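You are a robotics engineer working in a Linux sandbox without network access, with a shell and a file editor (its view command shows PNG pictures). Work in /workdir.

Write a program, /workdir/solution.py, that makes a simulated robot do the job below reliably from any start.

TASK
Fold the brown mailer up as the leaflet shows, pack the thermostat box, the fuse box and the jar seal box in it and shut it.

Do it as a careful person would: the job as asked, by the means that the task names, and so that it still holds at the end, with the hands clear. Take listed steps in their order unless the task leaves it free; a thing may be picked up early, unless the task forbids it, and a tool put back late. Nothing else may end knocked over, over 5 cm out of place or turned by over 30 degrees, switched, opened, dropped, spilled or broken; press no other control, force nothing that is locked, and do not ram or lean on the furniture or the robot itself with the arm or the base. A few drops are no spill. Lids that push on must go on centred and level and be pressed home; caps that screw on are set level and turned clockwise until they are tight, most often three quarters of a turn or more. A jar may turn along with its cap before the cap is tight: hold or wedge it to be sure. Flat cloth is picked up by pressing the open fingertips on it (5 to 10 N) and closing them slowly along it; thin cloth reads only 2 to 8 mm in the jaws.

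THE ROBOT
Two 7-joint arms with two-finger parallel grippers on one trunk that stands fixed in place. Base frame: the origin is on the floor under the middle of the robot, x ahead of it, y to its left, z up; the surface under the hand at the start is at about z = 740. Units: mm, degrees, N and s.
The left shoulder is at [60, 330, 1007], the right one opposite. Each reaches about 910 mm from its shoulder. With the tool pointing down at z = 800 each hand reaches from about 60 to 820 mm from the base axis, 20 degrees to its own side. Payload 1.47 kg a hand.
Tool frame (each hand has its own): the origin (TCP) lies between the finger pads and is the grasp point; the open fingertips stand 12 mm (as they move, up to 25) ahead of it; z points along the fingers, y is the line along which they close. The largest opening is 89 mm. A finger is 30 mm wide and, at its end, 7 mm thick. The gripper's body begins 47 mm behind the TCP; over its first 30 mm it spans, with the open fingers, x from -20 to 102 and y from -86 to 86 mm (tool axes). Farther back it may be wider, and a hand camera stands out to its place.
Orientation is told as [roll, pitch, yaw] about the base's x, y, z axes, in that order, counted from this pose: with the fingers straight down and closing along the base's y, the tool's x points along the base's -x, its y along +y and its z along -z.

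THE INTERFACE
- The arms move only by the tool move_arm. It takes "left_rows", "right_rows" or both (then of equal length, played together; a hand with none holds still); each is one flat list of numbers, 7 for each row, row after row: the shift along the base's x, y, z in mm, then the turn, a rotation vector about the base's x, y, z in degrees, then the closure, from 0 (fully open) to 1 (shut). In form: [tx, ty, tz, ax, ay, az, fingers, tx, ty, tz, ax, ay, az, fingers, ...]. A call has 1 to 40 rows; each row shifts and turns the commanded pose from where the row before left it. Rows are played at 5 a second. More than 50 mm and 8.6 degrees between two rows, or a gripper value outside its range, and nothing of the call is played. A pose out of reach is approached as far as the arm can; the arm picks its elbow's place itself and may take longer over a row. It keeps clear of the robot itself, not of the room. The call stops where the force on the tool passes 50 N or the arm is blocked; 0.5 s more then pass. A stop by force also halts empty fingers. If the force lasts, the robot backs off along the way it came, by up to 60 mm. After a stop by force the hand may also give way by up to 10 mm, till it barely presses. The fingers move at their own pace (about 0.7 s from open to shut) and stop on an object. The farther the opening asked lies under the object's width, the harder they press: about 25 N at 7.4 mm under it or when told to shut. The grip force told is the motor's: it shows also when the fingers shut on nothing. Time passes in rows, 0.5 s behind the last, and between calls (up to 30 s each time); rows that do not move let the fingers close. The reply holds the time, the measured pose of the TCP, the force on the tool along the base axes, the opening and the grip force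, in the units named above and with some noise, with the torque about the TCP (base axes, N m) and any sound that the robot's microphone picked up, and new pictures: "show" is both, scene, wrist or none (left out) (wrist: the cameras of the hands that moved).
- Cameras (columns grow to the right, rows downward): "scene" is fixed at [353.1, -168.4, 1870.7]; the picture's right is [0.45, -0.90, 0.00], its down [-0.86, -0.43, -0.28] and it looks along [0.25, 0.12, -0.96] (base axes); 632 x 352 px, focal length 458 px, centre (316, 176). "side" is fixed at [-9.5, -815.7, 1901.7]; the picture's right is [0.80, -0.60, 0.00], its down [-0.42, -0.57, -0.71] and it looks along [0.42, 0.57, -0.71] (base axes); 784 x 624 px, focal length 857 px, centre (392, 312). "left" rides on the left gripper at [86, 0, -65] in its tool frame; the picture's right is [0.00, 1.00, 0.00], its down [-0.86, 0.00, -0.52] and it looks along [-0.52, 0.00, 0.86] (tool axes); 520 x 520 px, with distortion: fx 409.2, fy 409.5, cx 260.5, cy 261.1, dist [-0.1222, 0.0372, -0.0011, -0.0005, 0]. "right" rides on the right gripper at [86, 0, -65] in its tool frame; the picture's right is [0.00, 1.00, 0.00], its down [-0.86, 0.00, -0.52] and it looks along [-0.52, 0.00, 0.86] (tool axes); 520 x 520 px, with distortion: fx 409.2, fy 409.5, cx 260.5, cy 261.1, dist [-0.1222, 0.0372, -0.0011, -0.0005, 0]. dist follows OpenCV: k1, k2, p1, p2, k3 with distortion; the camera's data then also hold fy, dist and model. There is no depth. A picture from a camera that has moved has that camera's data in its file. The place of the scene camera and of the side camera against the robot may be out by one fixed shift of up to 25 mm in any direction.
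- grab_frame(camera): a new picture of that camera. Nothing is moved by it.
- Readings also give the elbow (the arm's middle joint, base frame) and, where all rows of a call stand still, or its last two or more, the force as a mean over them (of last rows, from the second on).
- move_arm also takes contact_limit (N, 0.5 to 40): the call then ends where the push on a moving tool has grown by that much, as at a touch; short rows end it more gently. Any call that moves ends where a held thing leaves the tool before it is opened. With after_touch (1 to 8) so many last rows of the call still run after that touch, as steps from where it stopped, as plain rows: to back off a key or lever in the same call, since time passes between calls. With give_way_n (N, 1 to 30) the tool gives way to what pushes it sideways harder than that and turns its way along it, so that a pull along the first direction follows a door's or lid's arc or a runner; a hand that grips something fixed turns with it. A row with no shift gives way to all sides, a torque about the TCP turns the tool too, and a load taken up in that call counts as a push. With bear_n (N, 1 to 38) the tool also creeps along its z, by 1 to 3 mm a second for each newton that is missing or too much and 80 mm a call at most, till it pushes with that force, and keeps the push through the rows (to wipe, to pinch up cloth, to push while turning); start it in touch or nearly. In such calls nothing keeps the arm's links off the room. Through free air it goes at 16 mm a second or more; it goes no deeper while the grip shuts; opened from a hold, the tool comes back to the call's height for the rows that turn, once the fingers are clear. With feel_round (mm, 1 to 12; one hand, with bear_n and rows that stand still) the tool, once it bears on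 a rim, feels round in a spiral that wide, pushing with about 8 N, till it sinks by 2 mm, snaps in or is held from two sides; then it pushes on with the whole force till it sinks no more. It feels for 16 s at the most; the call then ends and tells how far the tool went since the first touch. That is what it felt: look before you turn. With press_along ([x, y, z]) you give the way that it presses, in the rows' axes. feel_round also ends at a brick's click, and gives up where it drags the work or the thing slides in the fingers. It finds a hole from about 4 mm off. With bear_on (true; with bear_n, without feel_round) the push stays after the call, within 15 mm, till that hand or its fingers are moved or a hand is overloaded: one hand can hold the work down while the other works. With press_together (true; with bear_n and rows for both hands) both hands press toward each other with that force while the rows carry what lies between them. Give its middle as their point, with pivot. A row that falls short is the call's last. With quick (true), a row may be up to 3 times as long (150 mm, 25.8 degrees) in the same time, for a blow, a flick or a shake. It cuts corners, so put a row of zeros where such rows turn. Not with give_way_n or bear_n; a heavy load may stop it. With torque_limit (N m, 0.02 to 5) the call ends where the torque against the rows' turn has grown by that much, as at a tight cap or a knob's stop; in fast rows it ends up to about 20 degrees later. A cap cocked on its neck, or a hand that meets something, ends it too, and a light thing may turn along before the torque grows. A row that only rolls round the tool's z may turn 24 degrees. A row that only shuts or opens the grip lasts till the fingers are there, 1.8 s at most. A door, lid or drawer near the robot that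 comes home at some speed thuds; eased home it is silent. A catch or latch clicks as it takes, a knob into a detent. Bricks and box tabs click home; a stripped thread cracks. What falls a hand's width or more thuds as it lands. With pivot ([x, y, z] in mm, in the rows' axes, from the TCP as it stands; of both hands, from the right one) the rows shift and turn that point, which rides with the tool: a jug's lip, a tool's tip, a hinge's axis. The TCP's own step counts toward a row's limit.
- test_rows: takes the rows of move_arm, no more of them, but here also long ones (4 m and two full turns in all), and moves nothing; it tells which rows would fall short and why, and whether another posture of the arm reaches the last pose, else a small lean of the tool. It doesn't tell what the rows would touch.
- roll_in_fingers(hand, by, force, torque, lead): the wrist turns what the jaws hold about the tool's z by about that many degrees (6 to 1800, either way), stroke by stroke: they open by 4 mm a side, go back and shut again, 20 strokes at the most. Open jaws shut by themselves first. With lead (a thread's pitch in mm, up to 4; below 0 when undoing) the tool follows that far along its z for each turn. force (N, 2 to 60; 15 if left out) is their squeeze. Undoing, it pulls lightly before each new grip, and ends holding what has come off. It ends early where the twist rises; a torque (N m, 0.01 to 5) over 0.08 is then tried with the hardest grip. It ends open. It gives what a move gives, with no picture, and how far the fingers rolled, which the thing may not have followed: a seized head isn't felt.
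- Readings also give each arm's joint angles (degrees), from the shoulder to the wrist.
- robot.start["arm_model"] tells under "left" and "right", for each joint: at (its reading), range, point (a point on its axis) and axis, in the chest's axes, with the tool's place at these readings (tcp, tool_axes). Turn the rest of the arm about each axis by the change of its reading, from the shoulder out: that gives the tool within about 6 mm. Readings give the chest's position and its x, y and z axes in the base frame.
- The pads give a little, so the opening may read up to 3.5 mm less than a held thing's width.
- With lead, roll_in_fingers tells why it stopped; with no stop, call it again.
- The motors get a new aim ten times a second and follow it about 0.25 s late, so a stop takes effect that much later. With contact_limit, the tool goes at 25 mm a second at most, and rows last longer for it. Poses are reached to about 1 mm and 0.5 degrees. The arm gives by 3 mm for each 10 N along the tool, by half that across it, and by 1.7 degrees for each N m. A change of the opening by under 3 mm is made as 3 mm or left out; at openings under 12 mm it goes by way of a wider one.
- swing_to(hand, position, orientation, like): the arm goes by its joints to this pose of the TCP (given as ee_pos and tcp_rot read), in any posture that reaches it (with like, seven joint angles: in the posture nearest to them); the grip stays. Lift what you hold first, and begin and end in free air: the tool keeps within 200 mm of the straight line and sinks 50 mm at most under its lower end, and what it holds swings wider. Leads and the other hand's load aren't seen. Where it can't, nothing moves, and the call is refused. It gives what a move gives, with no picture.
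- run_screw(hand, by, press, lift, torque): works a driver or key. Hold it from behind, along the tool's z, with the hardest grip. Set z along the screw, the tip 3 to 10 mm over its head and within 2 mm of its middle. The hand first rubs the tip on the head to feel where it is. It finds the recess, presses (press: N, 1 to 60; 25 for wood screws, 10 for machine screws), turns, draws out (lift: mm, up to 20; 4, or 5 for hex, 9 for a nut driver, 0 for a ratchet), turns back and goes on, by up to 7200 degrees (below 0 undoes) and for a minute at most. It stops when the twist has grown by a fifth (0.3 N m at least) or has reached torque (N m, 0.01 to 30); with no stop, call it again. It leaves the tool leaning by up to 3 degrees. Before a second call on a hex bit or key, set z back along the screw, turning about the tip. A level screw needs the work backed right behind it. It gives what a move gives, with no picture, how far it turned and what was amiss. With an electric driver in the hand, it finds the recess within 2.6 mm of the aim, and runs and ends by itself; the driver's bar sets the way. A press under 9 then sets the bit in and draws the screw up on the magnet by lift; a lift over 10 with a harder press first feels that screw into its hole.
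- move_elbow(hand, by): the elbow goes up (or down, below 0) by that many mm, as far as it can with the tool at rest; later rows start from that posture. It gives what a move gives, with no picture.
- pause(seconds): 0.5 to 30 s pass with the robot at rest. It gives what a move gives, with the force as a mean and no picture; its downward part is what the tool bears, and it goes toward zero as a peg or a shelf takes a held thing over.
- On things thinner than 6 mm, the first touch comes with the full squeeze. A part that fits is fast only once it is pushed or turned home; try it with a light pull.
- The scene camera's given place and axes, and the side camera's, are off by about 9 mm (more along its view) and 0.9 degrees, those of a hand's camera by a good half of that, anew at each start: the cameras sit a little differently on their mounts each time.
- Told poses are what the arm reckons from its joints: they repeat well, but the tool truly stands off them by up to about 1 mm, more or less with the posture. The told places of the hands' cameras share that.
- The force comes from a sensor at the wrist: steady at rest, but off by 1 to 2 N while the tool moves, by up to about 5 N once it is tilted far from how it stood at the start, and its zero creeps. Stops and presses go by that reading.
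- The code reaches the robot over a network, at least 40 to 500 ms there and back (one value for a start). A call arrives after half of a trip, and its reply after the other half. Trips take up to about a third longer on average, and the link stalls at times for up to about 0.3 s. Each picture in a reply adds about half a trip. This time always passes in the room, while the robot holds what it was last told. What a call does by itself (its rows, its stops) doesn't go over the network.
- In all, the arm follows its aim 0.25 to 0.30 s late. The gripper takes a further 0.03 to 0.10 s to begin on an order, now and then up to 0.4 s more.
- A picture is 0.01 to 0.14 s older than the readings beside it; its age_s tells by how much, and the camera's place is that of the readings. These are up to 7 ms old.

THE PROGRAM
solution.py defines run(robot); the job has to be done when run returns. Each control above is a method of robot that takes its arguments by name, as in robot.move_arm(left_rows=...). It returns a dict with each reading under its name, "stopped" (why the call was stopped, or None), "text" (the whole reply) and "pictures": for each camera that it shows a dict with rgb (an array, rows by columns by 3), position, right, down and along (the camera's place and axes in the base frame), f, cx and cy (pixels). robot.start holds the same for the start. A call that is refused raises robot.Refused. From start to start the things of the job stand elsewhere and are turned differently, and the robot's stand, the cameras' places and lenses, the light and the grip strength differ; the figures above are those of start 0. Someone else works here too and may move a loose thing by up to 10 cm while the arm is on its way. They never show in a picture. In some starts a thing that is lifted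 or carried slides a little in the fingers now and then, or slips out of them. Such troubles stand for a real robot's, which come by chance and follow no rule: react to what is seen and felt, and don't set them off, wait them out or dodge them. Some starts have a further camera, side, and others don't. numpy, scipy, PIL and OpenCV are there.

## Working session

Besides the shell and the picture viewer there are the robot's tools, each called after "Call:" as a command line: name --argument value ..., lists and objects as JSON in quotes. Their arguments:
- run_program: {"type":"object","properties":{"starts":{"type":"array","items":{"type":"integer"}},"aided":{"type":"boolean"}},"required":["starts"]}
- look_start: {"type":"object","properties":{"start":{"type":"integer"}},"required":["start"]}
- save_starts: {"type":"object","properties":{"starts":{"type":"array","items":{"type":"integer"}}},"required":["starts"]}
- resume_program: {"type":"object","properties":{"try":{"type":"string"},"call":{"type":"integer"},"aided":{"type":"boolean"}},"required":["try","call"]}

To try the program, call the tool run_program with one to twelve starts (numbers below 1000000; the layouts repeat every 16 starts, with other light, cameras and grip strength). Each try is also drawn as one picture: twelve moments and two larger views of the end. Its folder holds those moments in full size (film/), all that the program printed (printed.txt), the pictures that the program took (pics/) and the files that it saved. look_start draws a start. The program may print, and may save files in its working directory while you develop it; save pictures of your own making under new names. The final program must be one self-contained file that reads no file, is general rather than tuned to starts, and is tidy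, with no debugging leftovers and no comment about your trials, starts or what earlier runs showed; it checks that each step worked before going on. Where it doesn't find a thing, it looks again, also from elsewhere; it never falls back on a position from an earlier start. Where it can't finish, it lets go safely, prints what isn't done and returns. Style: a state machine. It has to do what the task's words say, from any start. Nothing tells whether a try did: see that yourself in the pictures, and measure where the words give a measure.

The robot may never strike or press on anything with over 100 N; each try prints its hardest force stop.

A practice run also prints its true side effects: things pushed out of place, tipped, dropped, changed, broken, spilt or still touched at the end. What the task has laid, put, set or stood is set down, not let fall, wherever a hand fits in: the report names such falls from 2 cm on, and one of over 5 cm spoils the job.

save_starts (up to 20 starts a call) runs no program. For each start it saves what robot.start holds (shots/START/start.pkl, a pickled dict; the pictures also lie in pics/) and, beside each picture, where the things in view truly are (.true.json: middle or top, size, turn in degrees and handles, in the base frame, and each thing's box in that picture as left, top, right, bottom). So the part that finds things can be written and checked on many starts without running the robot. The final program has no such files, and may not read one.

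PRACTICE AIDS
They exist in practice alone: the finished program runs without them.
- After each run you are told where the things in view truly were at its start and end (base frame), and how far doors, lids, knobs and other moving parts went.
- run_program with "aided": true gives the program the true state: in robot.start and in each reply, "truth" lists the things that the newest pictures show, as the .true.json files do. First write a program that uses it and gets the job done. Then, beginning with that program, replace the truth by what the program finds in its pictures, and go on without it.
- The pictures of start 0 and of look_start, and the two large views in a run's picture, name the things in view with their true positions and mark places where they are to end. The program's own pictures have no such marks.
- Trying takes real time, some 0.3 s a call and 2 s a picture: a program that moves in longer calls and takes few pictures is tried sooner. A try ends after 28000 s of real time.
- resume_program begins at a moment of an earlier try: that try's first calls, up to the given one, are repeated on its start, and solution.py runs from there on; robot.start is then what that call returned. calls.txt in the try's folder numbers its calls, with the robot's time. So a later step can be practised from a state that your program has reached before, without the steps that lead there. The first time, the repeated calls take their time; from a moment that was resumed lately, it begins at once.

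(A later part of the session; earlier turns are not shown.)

Call:
run_program --starts '[0,13]' --aided true

```text
start 0: the program ran to its end; ended at 831 s after 338 calls; force stops 0; side effects: none; picture: runs/050_start0/film.png
truly, at the start (base frame, mm): brown mailer middle [551.0, 137.0, 741.0], turned -112.0 degrees; thermostat box middle [724.0, -325.0, 758.0], turned -130.0 degrees; brown mailer inside top [555.0, 135.0, 743.0], turned -112.0 degrees; fuse box middle [663.0, -273.0, 758.0], turned -130.0 degrees; jar seal box middle [602.0, -222.0, 758.0], turned -130.0 degrees; brown mailer front wall middle [480.0, 166.0, 741.0], turned to 0.0 degrees (shut 90.0, open 0.0); brown mailer right front ear middle [438.0, 63.0, 741.0], turned to -0.0 degrees (shut 90.0, open 0.0); brown mailer left front ear middle [523.0, 268.0, 741.0], turned to -0.0 degrees (shut 90.0, open 0.0); brown mailer right outer wall middle [505.0, 23.0, 741.0], turned to -0.0 degrees (shut 90.0, open 0.0); brown mailer right wall top middle [493.0, -7.0, 741.0], turned to -0.0 degrees (shut 90.0, open 0.0); brown mailer left outer wall middle [598.0, 250.0, 741.0], turned to -0.0 degrees (shut 90.0, open 0.0); brown mailer back wall middle [624.0, 107.0, 741.0], turned to -0.0 degrees (shut 90.0, open 0.0); brown mailer right inner wall middle [481.0, -36.0, 741.0], turned to -0.0 degrees (shut 90.0, open 0.0); brown mailer left wall top middle [610.0, 280.0, 741.0], turned to -0.0 degrees (shut 90.0, open 0.0); brown mailer right back ear middle [580.0, 5.0, 741.0], turned to 0.0 degrees (shut 90.0, open 0.0); brown mailer left back ear middle [664.0, 210.0, 741.0], turned to 0.0 degrees (shut 90.0, open 0.0)
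truly, at the end (base frame, mm): brown mailer middle [558.0, 203.0, 741.0], turned -77.0 degrees; thermostat box middle [724.0, -325.0, 758.0], turned -130.0 degrees; brown mailer inside top [562.0, 204.0, 743.0], turned -77.0 degrees; fuse box middle [663.0, -273.0, 758.0], turned -130.0 degrees; jar seal box middle [602.0, -222.0, 758.0], turned -130.0 degrees; blue plug middle [580.0, -539.0, 746.0], turned 90.0 degrees; blue plug middle [580.0, -581.0, 746.0], turned 90.0 degrees; brown mailer left lid wing middle [585.0, 314.0, 847.0], turned to -14.2 degrees (shut 90.0, open 0.0); yellow plug middle [580.0, -624.0, 746.0], turned 90.0 degrees; brown mailer left wall top middle [537.0, 291.0, 799.0], turned to 94.0 degrees (shut 90.0, open 0.0); brown mailer left front ear middle [510.0, 284.0, 769.0], turned to 89.4 degrees (shut 90.0, open 0.0); yellow plug middle [580.0, -666.0, 746.0], turned 90.0 degrees; brown mailer left outer wall middle [536.0, 294.0, 771.0], turned to 89.5 degrees (shut 90.0, open 0.0); brown mailer left inner wall middle [538.0, 287.0, 771.0], turned to 85.3 degrees (shut 90.0, open 0.0); brown mailer left back ear middle [564.0, 297.0, 769.0], turned to 89.4 degrees (shut 90.0, open 0.0); brown mailer tuck flap middle [602.0, 213.0, 920.0], turned to -0.4 degrees (shut 90.0, open 0.0)
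truly, parts that move: brown mailer front wall turns from 90 (shut) to 0 (open) degrees: 0 at the start, 0 to 150.4 on the way, 90.2 at the end; brown mailer right front ear turns from 90 (shut) to 0 (open) degrees: -0 at the start, -40.7 to 158.2 on the way, 84.8 at the end; brown mailer left front ear turns from 90 (shut) to 0 (open) degrees: -0 at the start, -40.7 to 153.6 on the way, 89.4 at the end; brown mailer right outer wall turns from 90 (shut) to 0 (open) degrees: -0 at the start, -0 to 90.4 on the way, 13.3 at the end; brown mailer right wall top turns from 90 (shut) to 0 (open) degrees: -0 at the start, -0 to 98.9 on the way, 54 at the end; brown mailer left outer wall turns from 90 (shut) to 0 (open) degrees: -0 at the start, -0 to 90.4 on the way, 89.5 at the end; brown mailer back wall turns from 90 (shut) to 0 (open) degrees: -0 at the start, -0 to 156 on the way, 90.2 at the end; brown mailer right inner wall turns from 90 (shut) to 0 (open) degrees: -0 at the start, -0 to 62.9 on the way, 33.2 at the end
7 #199 r [-51.5 -30.6  31. ] F [0.  0.4 0.2] gap 2.7 
    see p55 sl [558.2 205.5  13.7] err [ 0.2  1.5 -0.3] 0.92 eRF=21/85 eLF=25/82 eRB=97/82
    see p57 sl [557.4 205.7  14.1] err [0.4 1.7 0.1] 0.92 eRF=21/85 eLF=35/87 eRB=95/82 eLB=89/80
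left ears: an ear has sprung back
STATE left_ears t=509 #217 
    see p59 slr [556.4 206.   13.9] err [-0.6  2.  -0.1] 0.90 eRF=22/85 eLF=30/87 eRB=94/82 eLB=80
    see p62 sr [556.3 205.1  13.7] err [-0.7  1.1 -0.3] 0.92 eRF=22/85 eLF=30/87 eRB=94/82
pinch t=540 #228 r [-51.5 -30.1  30.8] F [0.2 0.  0.2] gap 2.7 
    see p64 sl [558.2 204.9  13.8] err [ 0.2  1.9 -0.2] 0.92 eRF=22/85 eLF=30/87 eRB=94/82
    see p66 sl [558.9 205.1  13.8] err [ 0.9  2.1 -0.2] 0.92 eRF=22/85 eLF=85 eRB=92/82 eLB=90/80
STATE left_side t=561 #241 
pinch t=589 #248 l [-1.7 88.2 28.9] F [-3.  -0.3  5.2] gap 9.1 
pressed t=600 #254 l [-3.2 83.5 65. ] F [-5.7  0.5 15. ] gap 0.0 ['heard: click']
    see p68 sl [558.7 204.3  13.3] err [ 0.7  1.3 -0.7] 0.95 eRF=22/85 eRB=92/82 LO=88 LT=60/94 LI=90/85
STATE right_side t=607 #258 
    see p70 sl [559.1 202.8  13.7] err [ 1.1 -0.2 -0.3] 0.93 eRF=22/85 LT=60/94 LI=90/85
pinch t=626 #267 l [-50.5  29.9  31.5] F [ 0.8 -0.7  0. ] gap 2.7 
    see p72 sr [558.2 205.9  13.4] err [-0.8  2.9 -0.6] 0.95 eRF=22/85 eRB=92/82 LT=60/94 LI=90/85
pinch t=660 #278 r [ -0.  -86.3  34.6] F [ 1.3  0.9 10.2] gap 19.8 
right side: the right hand has not got the card
STATE right_side t=678 #284 
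    see p74 slr [558.3 204.5  13.2] err [ 0.3  2.5 -0.8] 0.80 eRF=16/86 RO=100/50 RT=15/55 RI=0/33 LT=60/94 LI=90/85
    see p77 sl [558.9 202.3  13.4] err [ 0.9  0.3 -0.6] 0.76 eRF=16/86 LT=60/94 LI=90/85
pinch t=710 #295 l [-50.1  29.3  31.1] F [ 0.7 -0.6 -0.4] gap 2.7 
    see p79 sr [557.6 206.3  12.8] err [-1.4  3.3 -0.2] 0.69 eRF=16/86 eRB=92/85 LT=60/94 LI=90/85
pinch t=738 #305 r [ -0.7 -89.4  33.4] F [-1.9 -3.6 10.3] gap 3.4 
right side: the right hand has not got the card
STATE right_side t=755 #311 
    see p81 slr [557.8 204.3  13.1] err [-0.2  2.3  0.1] 0.83 eRF=16/85 RO=39/14 RT=21/54 RI=1/33 LT=60/94 LI=90/85
    see p84 sl [558.9 202.2  13.3] err [0.9 0.2 0.3] 0.89 eRF=16/85 LT=60/94 LI=90/85
pinch t=786 #322 l [-49.3  29.3  30.9] F [ 0.5 -0.5 -0.2] gap 2.7 
    see p86 sr [557.7 206.3  12.9] err [-1.3  3.3 -0.1] 0.88 eRF=16/85 eRB=92/82 LT=60/94 LI=90/85
pinch t=813 #332 r [  0.3 -88.9  33. ] F [-0.8 -3.   8.2] gap 3.0 
right side: the right hand has not got the card
Not done: right side and the steps after it.

start 13: the program ran to its end; ended at 327 s after 146 calls; force stops 0; side effects: none; picture: runs/050_start13/film.png
truly, at the start (base frame, mm): brown mailer middle [655.0, 239.0, 741.0], turned -91.0 degrees; thermostat box middle [724.0, -70.0, 758.0], turned -7.0 degrees; brown mailer inside top [659.0, 239.0, 743.0], turned -91.0 degrees; fuse box middle [715.0, -150.0, 758.0], turned -7.0 degrees; jar seal box middle [706.0, -229.0, 758.0], turned -7.0 degrees; brown mailer front wall middle [577.0, 241.0, 741.0], turned to 0.0 degrees (shut 90.0, open 0.0); brown mailer right front ear middle [575.0, 130.0, 741.0], turned to -0.0 degrees (shut 90.0, open 0.0); brown mailer left front ear middle [581.0, 352.0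, 741.0], turned to -0.0 degrees (shut 90.0, open 0.0); brown mailer right outer wall middle [652.0, 117.0, 741.0], turned to -0.0 degrees (shut 90.0, open 0.0); brown mailer right wall top middle [651.0, 84.0, 741.0], turned to -0.0 degrees (shut 90.0, open 0.0); brown mailer left outer wall middle [658.0, 362.0, 741.0], turned to -0.0 degrees (shut 90.0, open 0.0); brown mailer right inner wall middle [650.0, 53.0, 741.0], turned to -0.0 degrees (shut 90.0, open 0.0); brown mailer left wall top middle [659.0, 394.0, 741.0], turned to -0.0 degrees (shut 90.0, open 0.0); brown mailer back wall middle [733.0, 237.0, 741.0], turned to -0.0 degrees (shut 90.0, open 0.0); yellow plug middle [680.0, -566.0, 746.0], turned 90.0 degrees; brown mailer right back ear middle [728.0, 126.0, 741.0], turned to 0.0 degrees (shut 90.0, open 0.0)
truly, at the end (base frame, mm): brown mailer middle [621.0, 211.0, 742.0], turned -78.0 degrees; thermostat box middle [724.0, -70.0, 758.0], turned -7.0 degrees; brown mailer inside top [625.0, 212.0, 743.0], turned -78.0 degrees; fuse box middle [715.0, -150.0, 758.0], turned -7.0 degrees; jar seal box middle [706.0, -229.0, 758.0], turned -7.0 degrees; brown mailer left inner wall middle [581.0, 393.0, 742.0], turned to 0.0 degrees (shut 90.0, open 0.0); brown mailer left front ear middle [523.0, 303.0, 742.0], turned to 0.0 degrees (shut 90.0, open 0.0); brown mailer left wall top middle [588.0, 362.0, 742.0], turned to -0.0 degrees (shut 90.0, open 0.0); brown mailer left outer wall middle [595.0, 330.0, 742.0], turned to 0.0 degrees (shut 90.0, open 0.0); yellow plug middle [680.0, -524.0, 746.0], turned 90.0 degrees; blue plug middle [680.0, -481.0, 746.0], turned 90.0 degrees; blue plug middle [680.0, -439.0, 746.0], turned 90.0 degrees
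truly, parts that move: brown mailer front wall turns from 90 (shut) to 0 (open) degrees: 0 at the start, 0 to 0 on the way, 0 at the end; brown mailer right front ear turns from 90 (shut) to 0 (open) degrees: -0 at the start, -0 to -0 on the way, 0 at the end; brown mailer left front ear turns from 90 (shut) to 0 (open) degrees: -0 at the start, -0 to -0 on the way, 0 at the end; brown mailer right outer wall turns from 90 (shut) to 0 (open) degrees: -0 at the start, -0 to -0 on the way, -0 at the end; brown mailer right wall top turns from 90 (shut) to 0 (open) degrees: -0 at the start, -0 to -0 on the way, 0 at the end; brown mailer left outer wall turns from 90 (shut) to 0 (open) degrees: -0 at the start, -0 to -0 on the way, 0 at the end; brown mailer right inner wall turns from 90 (shut) to 0 (open) degrees: -0 at the start, -0 to -0 on the way, 0 at the end; brown mailer left wall top turns from 90 (shut) to 0 (open) degrees: -0 at the start, -0 to -0 on the way, -0 at the end
STATE survey t=0 #0 
    calib [653.2 239.3  -1.7] err [-1.8  0.3 -0.7] 0.00 
    edge 545.2 [ 711.1 -156.5  268.9  128.9   83.1]
STATE slide_to_edge t=44 #17 
    see p9 sl [652.7 238.3  -1.4] err [-2.3 -0.7 -0.4] 0.97 
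    see p11 sl [620.2 215.8  10.9] err [-1.8  0.8 -0.1] 0.95 
    see p13 sl [619.4 214.   11. ] err [-2.6 -1.   0. ] 0.96 
    see p15 sl [619.  214.6  11.6] err [-1.   0.6 -0.4] 0.94 
    see p17 sl [618.2 212.9  11.8] err [-1.8 -1.1 -0.2] 0.96 
    see p19 sl [620.8 214.2  11.6] err [-1.2  1.2 -0.4] 0.95 
slide to edge: the blank does not follow to the table's edge
STATE slide_to_edge t=124 #57 
    see p21 slr [620.2 214.   11.6] err [-1.8  1.  -0.4] 0.90 
    see p24 sl [620.1 212.4  11.8] err [-1.9 -0.6 -0.2] 0.97 
    see p26 sl [621.  213.   12.1] err [-1.   1.   0.1] 0.95 
    see p28 sl [619.9 211.3  12.1] err [-2.1 -0.7  0.1] 0.95 
    see p30 sl [620.6 212.5  12.2] err [-1.4  0.5  0.2] 0.95 
    see p32 sl [619.6 210.9  12.2] err [-2.4 -1.1  0.2] 0.97 
    see p34 sl [620.4 212.   12.1] err [-1.6  1.   0.1] 0.95 
slide to edge: the blank does not follow to the table's edge
STATE slide_to_edge t=226 #102 
    see p36 slr [619.6 211.9  12. ] err [-2.4  0.9 -0. ] 0.91 
    see p39 sl [619.6 210.4  12.2] err [-2.4 -0.6  0.2] 0.95 
    see p41 sl [619.9 211.6  11.8] err [-1.1  0.6 -0.2] 0.94 
    see p43 sl [619.  209.7  11.8] err [-2.  -1.3 -0.2] 0.95 
    see p45 sl [621.1 211.   11.7] err [-1.9  1.  -0.3] 0.95 
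    see p47 sl [620.4 209.3  11.8] err [-2.6 -0.7 -0.2] 0.96 
    see p49 sl [620.  211.6  12.2] err [-1.   0.6  0.2] 0.95 
slide to edge: the blank does not follow to the table's edge
Not done: slide to edge and the steps after it.
```

```bash
cd /workdir && wc -l src/*.py && cat build.sh && cut -c1-220 runs/050_start0/printed.txt | head -90
```

```text
  135 src/a_geometry.py
  259 src/b_hands.py
  171 src/c_1fit.py
  127 src/c_2eyes.py
  105 src/c_3eyes.py
  164 src/d_job.py
  142 src/e_fold.py
  115 src/f_pack.py
   78 src/g_lid.py
  208 src/h_states.py
 1504 total
#!/bin/bash
# usage: build.sh [final | RUN STATE [nth]]   -> solution.py
cd /workdir
if [ "$1" = final ]; then cat src/[a-h]_*.py | grep -v '# DEV' > solution.py
else cat src/[a-h]_*.py dev/harness.py > solution.py
python3 - "$@" >> solution.py <<'PY'
import sys,pickle,glob
if len(sys.argv)<3: print('RESUME=None')
else:
    d=glob.glob(f'/workdir/runs/{sys.argv[1]}*')[0]; f=glob.glob(d+'/**/log.pkl',recursive=True)[0]
    e=[e for e in pickle.load(open(f,'rb')) if e[0]=='state' and e[1]==sys.argv[2]][int(sys.argv[3]) if len(sys.argv)>3 else 0]
    print('RESUME=',repr(pickle.dumps(e))); print('resume',d,'after move',e[2],file=sys.stderr)
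PY
fi
python3 -c "import ast;ast.parse(open('/workdir/solution.py').read())"
STATE survey t=0 #0 
    calib [551.3 138.6 -22.6] err [ 0.3  1.6 -0.6] 0.00 
    edge 446.3 [ 657.1 -269.7  268.5  128.6  139.4]
STATE slide_to_edge t=43 #17 
    see p9 sl [550.6 138.  -22.2] err [-0.4  1.  -0.2] 0.93 
    see p11 sl [520.1 199.4   8.3] err [0.1 2.4 0.3] 0.95 
    see p13 sl [519.2 198.1   8.7] err [-0.8  1.1  0.7] 0.93 
    see p15 sl [519.2 200.2  10.7] err [ 0.2  2.2 -0.3] 0.96 
STATE front_wall t=92 #41 
    see p17 sl [518.7 200.4  10.7] err [-0.3  2.4 -0.3] 0.96 
pin t=111 #52 l [22.9 35.1  3.5] F [-0.5 -0.9 23.1] gap 0.0 
front 144 t=128 #56 r [-14.5 -23.1  29.5] F [-6.  -1.6  8.1] gap 0.0 
front 149 t=130 #57 r [-12.4 -23.2  26.6] F [-7.5 -2.6 10.9] gap 0.0 
front 153 t=132 #58 r [-10.3 -22.9  23.8] F [-8.5 -3.6 12.6] gap 0.0 
    see p19 sr [518.3 200.9  10.6] err [-1.7  2.9 -0.4] 0.85 F=84 eLF=0/-18
    see p21 sr [519.8 200.2  10.5] err [-0.2  2.2 -0.5] 0.84 eRF=0/-18 eLF=0/-18
pinch t=159 #69 r [-52.4 -30.   30.1] F [-1.7 -0.1  0. ] gap 2.7 
STATE back_wall t=165 #72 
    see p23 sl [557.3 204.9  19.6] err [ 0.3  1.9 -0.4] 0.93 eRF=0/-18 eLF=0/-18
pinch t=190 #83 l [131.2  88.7  10.1] F [-1.3 -2.5 -0.1] gap 3.0 
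back 150 t=210 #90 l [-23.  92.  51.] F [-2.5  5.3 16.9] gap 3.0 
back 153 t=212 #91 l [-25.5  91.9  47.6] F [ 0.1  3.3 15.5] gap 3.0 
back 154 t=214 #92 l [-27.3  92.3  44.7] F [ 3.4  1.8 15.7] gap 3.4 
back 156 t=216 #93 l [-29.6  92.   42.3] F [ 5.3  1.7 18. ] gap 3.4 
back 160 t=218 #94 l [-32.5  92.1  38.7] F [ 6.   1.7 16.6] gap 3.4 
back 157 t=220 #95 l [-38.4  90.4  39.3] F [ 2.6  0.7 25.3] gap 3.4 
back 156 t=222 #96 l [-39.1  90.4  38.1] F [ 5.6  0.3 29.5] gap 3.4 
back 155 t=224 #97 l [-40.   90.5  37. ] F [ 8.3  0.2 34.4] gap 4.2 
back pressed t=224 #97 l [-40.   90.5  37. ] F [ 8.3  0.2 34.4] gap 4.2 
      true ([526.0, 197.0, 741.0], 16.0) B=156 F=84 LID=-14 eLB=-56 eLF=-18 eRF=-18 wL=-37
    see p26 slr [564.5 202.1  39. ] err [-0.5  2.1 -0. ] 0.80 B=82 eRF=0/-18 eLF=0/-18 wL=-13
STATE right_ears t=244 #106 
    see p29 sl [565.3 202.1  39. ] err [0.3 2.1 0. ] 0.81 eRF=0/-18 eLF=0/-18
pinch t=264 #113 l [-51.3  29.9  31.5] F [-0.5  1.6 -0.3] gap 2.7 
    see p31 sr [553.4 206.4  14.6] err [-1.6  2.4 -0.4] 0.82 eRF=0/-18 eLF=0/-18
    see p33 sr [553.6 206.4  14.6] err [-1.4  2.4 -0.4] 0.94 eRF=20/85 eLF=0/-18 eRB=100/82
right ears: an ear has sprung back
STATE right_ears t=320 #138 
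    see p35 slr [554.3 206.7  14.7] err [-0.7  2.7 -0.3] 0.89 eRF=55/85 eLF=0/-18 eRB=85
    see p38 sl [555.2 205.8  14.9] err [ 0.2  1.8 -0.1] 0.94 eRF=55/85 eLF=0/-18
pinch t=351 #149 l [-51.2  29.6  30.8] F [-1.2  0.5  0. ] gap 2.7 
    see p40 sr [554.5 208.2  14.8] err [-1.5  3.2 -0.2] 0.94 eRF=55/85 eLF=0/-18
    see p42 sr [554.6 208.1  14.8] err [-1.4  3.1 -0.2] 0.94 eRF=20/85 eLF=0/-18 eRB=100/82
STATE left_ears t=352 #154 
    see p44 sr [555.  206.8  14.8] err [-1.   1.8 -0.2] 0.83 eRF=20/85 eLF=0/-18 eRB=100/82
pinch t=374 #163 r [-50.8 -29.5  31.2] F [0.1 0.2 0.1] gap 2.7 
    see p46 sl [556.4 205.6  14.6] err [ 0.4  1.6 -0.4] 0.86 eRF=20/85 eLF=0/-18 eRB=100/82
    see p48 sl [556.5 206.3  14.6] err [ 0.5  2.3 -0.4] 0.91 eRF=20/85 eLF=40/82 eRB=98/82 eLB=90/80
left ears: an ear has sprung back
STATE left_ears t=437 #188 
    see p50 slr [555.4 206.6  14.3] err [-0.6  2.6 -0.7] 0.93 eRF=21/85 eLF=25/82 eRB=97/82 eLB=79
    see p53 sr [555.6 206.   14.2] err [-0.4  2.  -0.8] 0.95 eRF=21/85 eLF=25/82 eRB=97/82
pinch t=467 #199 r [-51.5 -30.6  31. ] F [0.  0.4 0.2] gap 2.7 
    see p55 sl [558.2 205.5  13.7] err [ 0.2  1.5 -0.3] 0.92 eRF=21/85 eLF=25/82 eRB=97/82
    see p57 sl [557.4 205.7  14.1] err [0.4 1.7 0.1] 0.92 eRF=21/85 eLF=35/87 eRB=95/82 eLB=89/80
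left ears: an ear has sprung back
STATE left_ears t=509 #217 
    see p59 slr [556.4 206.   13.9] err [-0.6  2.  -0.1] 0.90 eRF=22/85 eLF=30/87 eRB=94/82 eLB=80
    see p62 sr [556.3 205.1  13.7] err [-0.7  1.1 -0.3] 0.92 eRF=22/85 eLF=30/87 eRB=94/82
pinch t=540 #228 r [-51.5 -30.1  30.8] F [0.2 0.  0.2] gap 2.7 
    see p64 sl [558.2 204.9  13.8] err [ 0.2  1.9 -0.2] 0.92 eRF=22/85 eLF=30/87 eRB=94/82
    see p66 sl [558.9 205.1  13.8] err [ 0.9  2.1 -0.2] 0.92 eRF=22/85 eLF=85 eRB=92/82 eLB=90/80
STATE left_side t=561 #241 
pinch t=589 #248 l [-1.7 88.2 28.9] F [-3.  -0.3  5.2] gap 9.1 
pressed t=600 #254 l [-3.2 83.5 65. ] F [-5.7  0.5 15. ] gap 0.0 ['heard: click']
    see p68 sl [558.7 204.3  13.3] err [ 0.7  1.3 -0.7] 0.95 eRF=22/85 eRB=92/82 LO=88 LT=60/94 LI=90/85
STATE right_side t=607 #258 
    see p70 sl [559.1 202.8  13.7] err [ 1.1 -0.2 -0.3] 0.93 eRF=22/85 LT=60/94 LI=90/85
pinch t=626 #267 l [-50.5  29.9  31.5] F [ 0.8 -0.7  0. ] gap 2.7 
    see p72 sr [558.2 205.9  13.4] err [-0.8  2.9 -0.6] 0.95 eRF=22/85 eRB=92/82 LT=60/94 LI=90/85
pinch t=660 #278 r [ -0.  -86.3  34.6] F [ 1.3  0.9 10.2] gap 19.8 
right side: the right hand has not got the card
STATE right_side t=678 #284 
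    see p74 slr [558.3 204.5  13.2] err [ 0.3  2.5 -0.8] 0.80 eRF=16/86 RO=100/50 RT=15/55 RI=0/33 LT=60/94 LI=90/85
    see p77 sl [558.9 202.3  13.4] err [ 0.9  0.3 -0.6] 0.76 eRF=16/86 LT=60/94 LI=90/85
pinch t=710 #295 l [-50.1  29.3  31.1] F [ 0.7 -0.6 -0.4] gap 2.7 
    see p79 sr [557.6 206.3  12.8] err [-1.4  3.3 -0.2] 0.69 eRF=16/86 eRB=92/85 LT=60/94 LI=90/85
pinch t=738 #305 r [ -0.7 -89.4  33.4] F [-1.9 -3.6 10.3] gap 3.4 
right side: the right hand has not got the card
STATE right_side t=755 #311 
    see p81 slr [557.8 204.3  13.1] err [-0.2  2.3  0.1] 0.83 eRF=16/85 RO=39/14 RT=21/54 RI=1/33 LT=60/94 LI=90/85
    see p84 sl [558.9 202.2  13.3] err [0.9 0.2 0.3] 0.89 eRF=16/85 LT=60/94 LI=90/85
pinch t=786 #322 l [-49.3  29.3  30.9] F [ 0.5 -0.5 -0.2] gap 2.7 
    see p86 sr [557.7 206.3  12.9] err [-1.3  3.3 -0.1] 0.88 eRF=16/85 eRB=92/82 LT=60/94 LI=90/85
pinch t=813 #332 r [  0.3 -88.9  33. ] F [-0.8 -3.   8.2] gap 3.0 
right side: the right hand has not got the card
Not done: right side and the steps after it.
```

```bash
cd /workdir && cat src/a_geometry.py src/c_1fit.py
```

```text
"""Fold a FEFCO 0427 mailer, pack three small boxes into it and shut it.

Places are given in the mailer's frame unless told otherwise: u runs from the front wall to the
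back wall, v to the left and w up from the table, with the origin under the middle of the bottom.
Units are mm, degrees and N.
"""
import itertools
import re
from collections import Counter, namedtuple

import cv2
import numpy as np
from scipy import ndimage, optimize
from scipy.spatial.transform import Rotation


class StepFailed(Exception):
    """A step of the job did not work."""


# ---------------------------------------------------------------------------------- geometry

U, V, W = np.eye(3)
FINGERS_DOWN = np.diag([-1.0, 1.0, -1.0])
LEFT, RIGHT = 1, -1
TABLE = 740.0


def vec(*parts):
    return np.array(parts, float)


def unit(a):
    return np.asarray(a, float) / np.linalg.norm(a)


def cos_sin(angle):
    return np.cos(np.radians(angle)), np.sin(np.radians(angle))


def wrap(angle, period=360.0):
    return (angle + period / 2) % period - period / 2


def azimuth(a):
    return np.degrees(np.arctan2(a[1], a[0]))


def turn(axis, angle):
    return Rotation.from_rotvec(unit(axis) * np.radians(angle)).as_matrix()


def upright(yaw, toward=0.0, lean=0.0):
    """Tool axes for fingers that point down, the gripper's body leaning toward an azimuth."""
    c, s = cos_sin(toward)
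    return turn((-s, c, 0), lean) @ turn(W, yaw) @ FINGERS_DOWN


class Frame:
    """An upright frame that stands on the table."""

    def __init__(self, x, y, z, heading):
        self.origin = vec(x, y, z)
        self.heading = wrap(heading)
        self.axes = turn(W, heading)

    def to_base(self, points):
        return np.asarray(points, float) @ self.axes.T + self.origin

    def from_base(self, points):
        return (np.asarray(points, float) - self.origin) @ self.axes


# ---------------------------------------------------------------------------------- the blank

CARD = 2.8
Panel = namedtuple('Panel', 'parent hinge outward outline')


def rectangle(u0, u1, v0, v1):
    return [(u0, v0), (u1, v0), (u1, v1), (u0, v1)]


def blank_panels():
    """The panels of the flat blank. Each folds upward about a line across its outward way."""
    ear = [(52, 90), (52, 133), (55, 136), (88, 136), (103, 111), (103.5, 90)]
    wing = [(108.5, 83), (110, 92), (116, 103), (124, 112), (134, 121), (145, 128), (154, 132.5),
            (174, 132.5), (178, 131), (192.5, 92), (194.5, 83)]
    inner = [(-46, 158), (-43.5, 215), (43.5, 215), (46, 158)]
    tuck = [(202.5, -78.3), (237, -78.3), (250, -73), (255, -60), (255, 60), (250, 73),
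            (237, 78.3), (202.5, 78.3)]
    panels = {
        'bottom': Panel(None, None, None, rectangle(-49, 49, -93, 93)),
        'front': Panel('bottom', (-49, 0), -U, rectangle(-107.7, -49, -90, 90)),
        'back': Panel('bottom', (49, 0), U, rectangle(49, 107.5, -90, 90)),
        'lid': Panel('back', (107.5, 0), U, rectangle(107.5, 202.5, -83, 83)),
        'tuck': Panel('lid', (202.5, 0), U, tuck),
    }
    for s in (LEFT, RIGHT):
        def side_panel(parent, hinge, outline, way=1):
            return Panel(parent, (0, s * hinge), s * V, [(way * u, s * v) for u, v in outline])
        panels['front ear', s] = side_panel('front', 90, ear, -1)
        panels['back ear', s] = side_panel('back', 90, ear)
        panels['outer', s] = side_panel('bottom', 93, rectangle(-51, 51, 93, 151.3))
        panels['top', s] = side_panel(('outer', s), 151.3, rectangle(-46, 46, 151.3, 158))
        panels['inner', s] = side_panel(('top', s), 158, inner)
        panels['wing', s] = side_panel('lid', 81, wing)
    return panels


PANELS = blank_panels()


def panel_pose(name, folds):
    """The turn and the shift that take a panel from the flat blank to its folded place."""
    panel = PANELS[name]
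    if panel.parent is None:
        return np.eye(3), np.zeros(3)
    axes, shift = panel_pose(panel.parent, folds)
    hinge = vec(*panel.hinge, CARD / 2)
    fold = turn(np.cross(panel.outward, W), folds.get(name, 0.0))
    return axes @ fold, shift + axes @ (hinge - fold @ hinge)


def panel_point(name, folds, u, v, above=0.0):
    """Where a point of the flat blank lies once it is folded; above is from the card's middle."""
    axes, shift = panel_pose(name, folds)
    return axes @ vec(u, v, CARD / 2 + above) + shift


# ---------------------------------------------------------------------------------- the contents

Kind = namedtuple('Kind', 'length width height slot')
ITEMS = {'thermostat box': Kind(76, 28, 17, 5), 'fuse box': Kind(46, 34, 16, 46),
         'jar seal box': Kind(50, 44, 16, -41)}


# ---------------------------------------------------------------------------------- pictures

class View:
    """One picture. Its colours are kept as warmth (red over blue), greenness and brightness."""

    def __init__(self, camera, picture):
        self.camera = camera
        self.position = np.array(picture['position'], float)
        self.axes = np.array([picture['right'], picture['down'], picture['along']], float).T
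        self.focal = vec(picture['f'], picture.get('fy', picture['f']))
        self.centre = vec(picture['cx'], picture['cy']) - 0.5
        self.dist = np.array(picture.get('dist', np.zeros(5)), float)
        rgb = cv2.GaussianBlur(np.asarray(picture['rgb'], np.float32), (0, 0), 0.7)
        red, green, blue = np.log(rgb + 8).transpose(2, 0, 1)
        self.colour = np.dstack([red - blue, green - (red + blue) / 2, green])
        self.dark = np.maximum(red, green) < np.log(44)
        self.hidden = np.zeros(self.dark.shape, np.uint8)

    def mounted(self, state):
        """The camera's place and axes with the correction that the state holds for it."""
        fix = np.array([state.get((self.camera, i), 0.0) for i in range(6)])
        return (self.position + self.axes @ fix[:3],
                self.axes @ Rotation.from_rotvec(np.radians(fix[3:])).as_matrix())

    def project(self, points, state):
        position, axes = self.mounted(state)
        seen = (points - position) @ axes
        flat = np.clip(seen[..., :2] / np.maximum(seen[..., 2:], 10.0), -2, 2)
        x, y = flat[..., 0], flat[..., 1]
        k1, k2, p1, p2, k3 = self.dist
        r2 = x * x + y * y
        scale = 1 + r2 * (k1 + r2 * (k2 + r2 * k3))
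        return self.centre + self.focal * np.stack(
            [x * scale + 2 * p1 * x * y + p2 * (r2 + 2 * x * x),
             y * scale + 2 * p2 * x * y + p1 * (r2 + 2 * y * y)], -1)

    def shows(self, pixels, margin=0.0):
        return ((pixels >= margin) & (pixels <= vec(*self.dark.shape[::-1]) - 1 - margin)).all(-1)

    def cover(self, solids, state):
        """The mask of the pixels that convex solids cover."""
        mask = np.zeros(self.dark.shape, np.uint8)
        for points in solids:
            hull = cv2.convexHull(np.round(16 * self.project(points, state)).astype(np.int32))
            cv2.fillConvexPoly(mask, hull, 1, shift=4)
        return mask

    def hide(self, solids, state):
        """Mark what lies behind solids as not seen."""
        ahead = [points for points in solids if np.min((points - self.position) @ self.axes[:, 2]) > 15]
        self.hidden |= cv2.dilate(self.cover(ahead, state), np.ones((7, 7), np.uint8))


def sample(image, pixels):
    return ndimage.map_coordinates(image, [pixels[..., 1], pixels[..., 0]], float, order=1, mode='nearest')


class Plan:
    """A grid of points on a level plane, to look at a picture from straight above."""

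    def __init__(self, low, high, z, pitch):
        self.low, self.z, self.pitch = np.asarray(low, float)[:2], z, pitch
        y, x = np.mgrid[low[1]:high[1]:pitch, low[0]:high[0]:pitch]
        self.points = np.dstack([x, y, np.full_like(x, z, float)])

    def spread(self, view, image, state):
        """An image of the view on the grid, and where the view shows the grid."""
        pixels = view.project(self.points, state).astype(np.float32)
        seen = view.shows(pixels) & (cv2.remap(view.hidden, pixels, None, cv2.INTER_NEAREST) == 0)
        return cv2.remap(image, pixels, None, cv2.INTER_LINEAR), seen

    def place(self, cell):
        return vec(*(self.low + self.pitch * np.asarray(cell, float)), self.z)


def prism(outline, low, high, pitch):
    """Points along the lower and the upper rim of a convex outline, and the rim's way at each."""
    corners = np.array(outline, float)
    rim = [(a + k * (b - a), unit(b - a)) for a, b in zip(corners, np.roll(corners, -1, 0))
           for k in np.linspace(0.02, 0.98, 2 + int(np.linalg.norm(b - a) / pitch))]
    return (np.array([(*point, z) for z in (low, high) for point, _ in rim]),
            np.array([(*way, 0) for _ in range(2) for _, way in rim]))


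def frame_of(state):
    return Frame(state['x'], state['y'], state['z'], state['heading'])


class Model:
    """A thing made of convex solids whose places follow from a state, a dict of numbers."""

    def __init__(self, prisms, pose_of):
        self.prisms, self.pose_of = prisms, pose_of

    def placed(self, state):
        """The rim points of each solid in the base frame, and the rims' ways."""
        frame = frame_of(state)
        solids, ways = [], []
        for name, (points, way) in self.prisms.items():
            axes, shift = self.pose_of(name, state)
            solids.append(frame.to_base(points @ axes.T + shift))
            ways.append(way @ (frame.axes @ axes).T)
        return solids, np.vstack(ways)


def silhouette(view, solids, ways, state):
    """Which rim points lie on the outline in a view, their pixels and the outward normals."""
    points = np.vstack(solids)
    pixels = view.project(points, state)
    normals = (view.project(points + ways, state) - pixels) @ [[0, 1], [-1, 0]]
    normals /= np.linalg.norm(normals, axis=1, keepdims=True) + 1e-9
    mask = view.cover(solids, state)
    normals[sample(mask, pixels + 2 * normals) > 0.5] *= -1
    outer = np.max([sample(mask, pixels + k * normals) for k in (1.5, 3.5, 6)], axis=0) < 0.5
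    chosen = np.flatnonzero(outer & view.shows(pixels, 8) & (sample(mask, pixels - 2 * normals) > 0.5))
    return chosen, pixels[chosen], normals[chosen]


def find_edges(view, likeness, pixels, normals, reach):
    """How far along each normal the likeness falls from 1 to 0, whether it does, and if in sight."""
    offsets = np.arange(-reach - 3, reach + 4)
    line = pixels[:, None] + offsets[:, None] * normals[:, None]
    like = sample(likeness, line)
    fall = (like[:, :-4] + like[:, 1:-3] - like[:, 3:-1] - like[:, 4:]) / 2
    hidden = ndimage.maximum_filter1d(sample(view.hidden, line) > 0.3, 7, axis=1)[:, 2:-2]
    merit = np.where(hidden, 0, fall) * np.exp(-0.5 * (offsets[2:-2] / reach) ** 2)
    best, rows = 1 + np.argmax(merit[:, 1:-1], axis=1), np.arange(len(pixels))
    before, peak, after = (fall[rows, best + k] for k in (-1, 0, 1))
    between = np.clip(0.5 * (after - before) / np.maximum(2 * peak - before - after, 1e-3), -0.5, 0.5)
    return offsets[2 + best] + between, (peak > 0.35) & ~hidden[rows, best], ~hidden[:, reach + 1]


def agreement(model, state, sights):
    """The share of a model's outline in sight that has an edge within about 2 mm."""
    solids, ways = model.placed(state)
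    matched = in_sight = 0
    for view, likeness in sights:
        chosen, pixels, normals = silhouette(view, solids, ways, state)
        offset, found, clear = find_edges(view, likeness, pixels, normals, 6)
        scale = view.focal[0] / np.linalg.norm(np.vstack(solids)[chosen] - view.position, axis=1)
        matched += np.sum(found & clear & (np.abs(offset) < np.maximum(2 * scale, 1.8)))
        in_sight += np.sum(clear)
    return matched / max(in_sight, 30)


def fit(model, state, spreads, sights, reaches=(16, 12, 8, 5, 4, 3)):
    """Move a model's outline onto the edges that sights, pairs of a view and a likeness, show.

    spreads tells for each free number of the state how far off it may be. Returns the new state
    and its agreement with the sights.
    """
    keys, prior, state = list(spreads), state, {**dict.fromkeys(spreads, 0.0), **state}
    spread = np.array([spreads[key] for key in keys], float)
    for reach in reaches:
        solids, ways = model.placed(state)
        nudged = [{**state, key: state[key] + 0.05} for key in keys]
        moved = [np.vstack(model.placed(other)[0]) for other in nudged]
        slopes = [np.diag(1 / spread)]
        misses = [np.array([prior.get(key, 0.0) - state[key] for key in keys]) / spread]
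        for view, likeness in sights:
            chosen, pixels, normals = silhouette(view, solids, ways, state)
            offset, found, _ = find_edges(view, likeness, pixels, normals, reach)
            weight = found / np.sqrt(1 + (4 * offset / reach) ** 2) / 2.0
            slopes.append(np.stack([((view.project(points[chosen], other) - pixels) * normals).sum(1)
                                    for points, other in zip(moved, nudged)], 1) / 0.05 * weight[:, None])
            misses.append(offset * weight)
        step = np.linalg.lstsq(np.vstack(slopes), np.concatenate(misses), rcond=None)[0]
        state.update({key: state[key] + change for key, change in zip(keys, step)})
    return state, agreement(model, state, sights)
```

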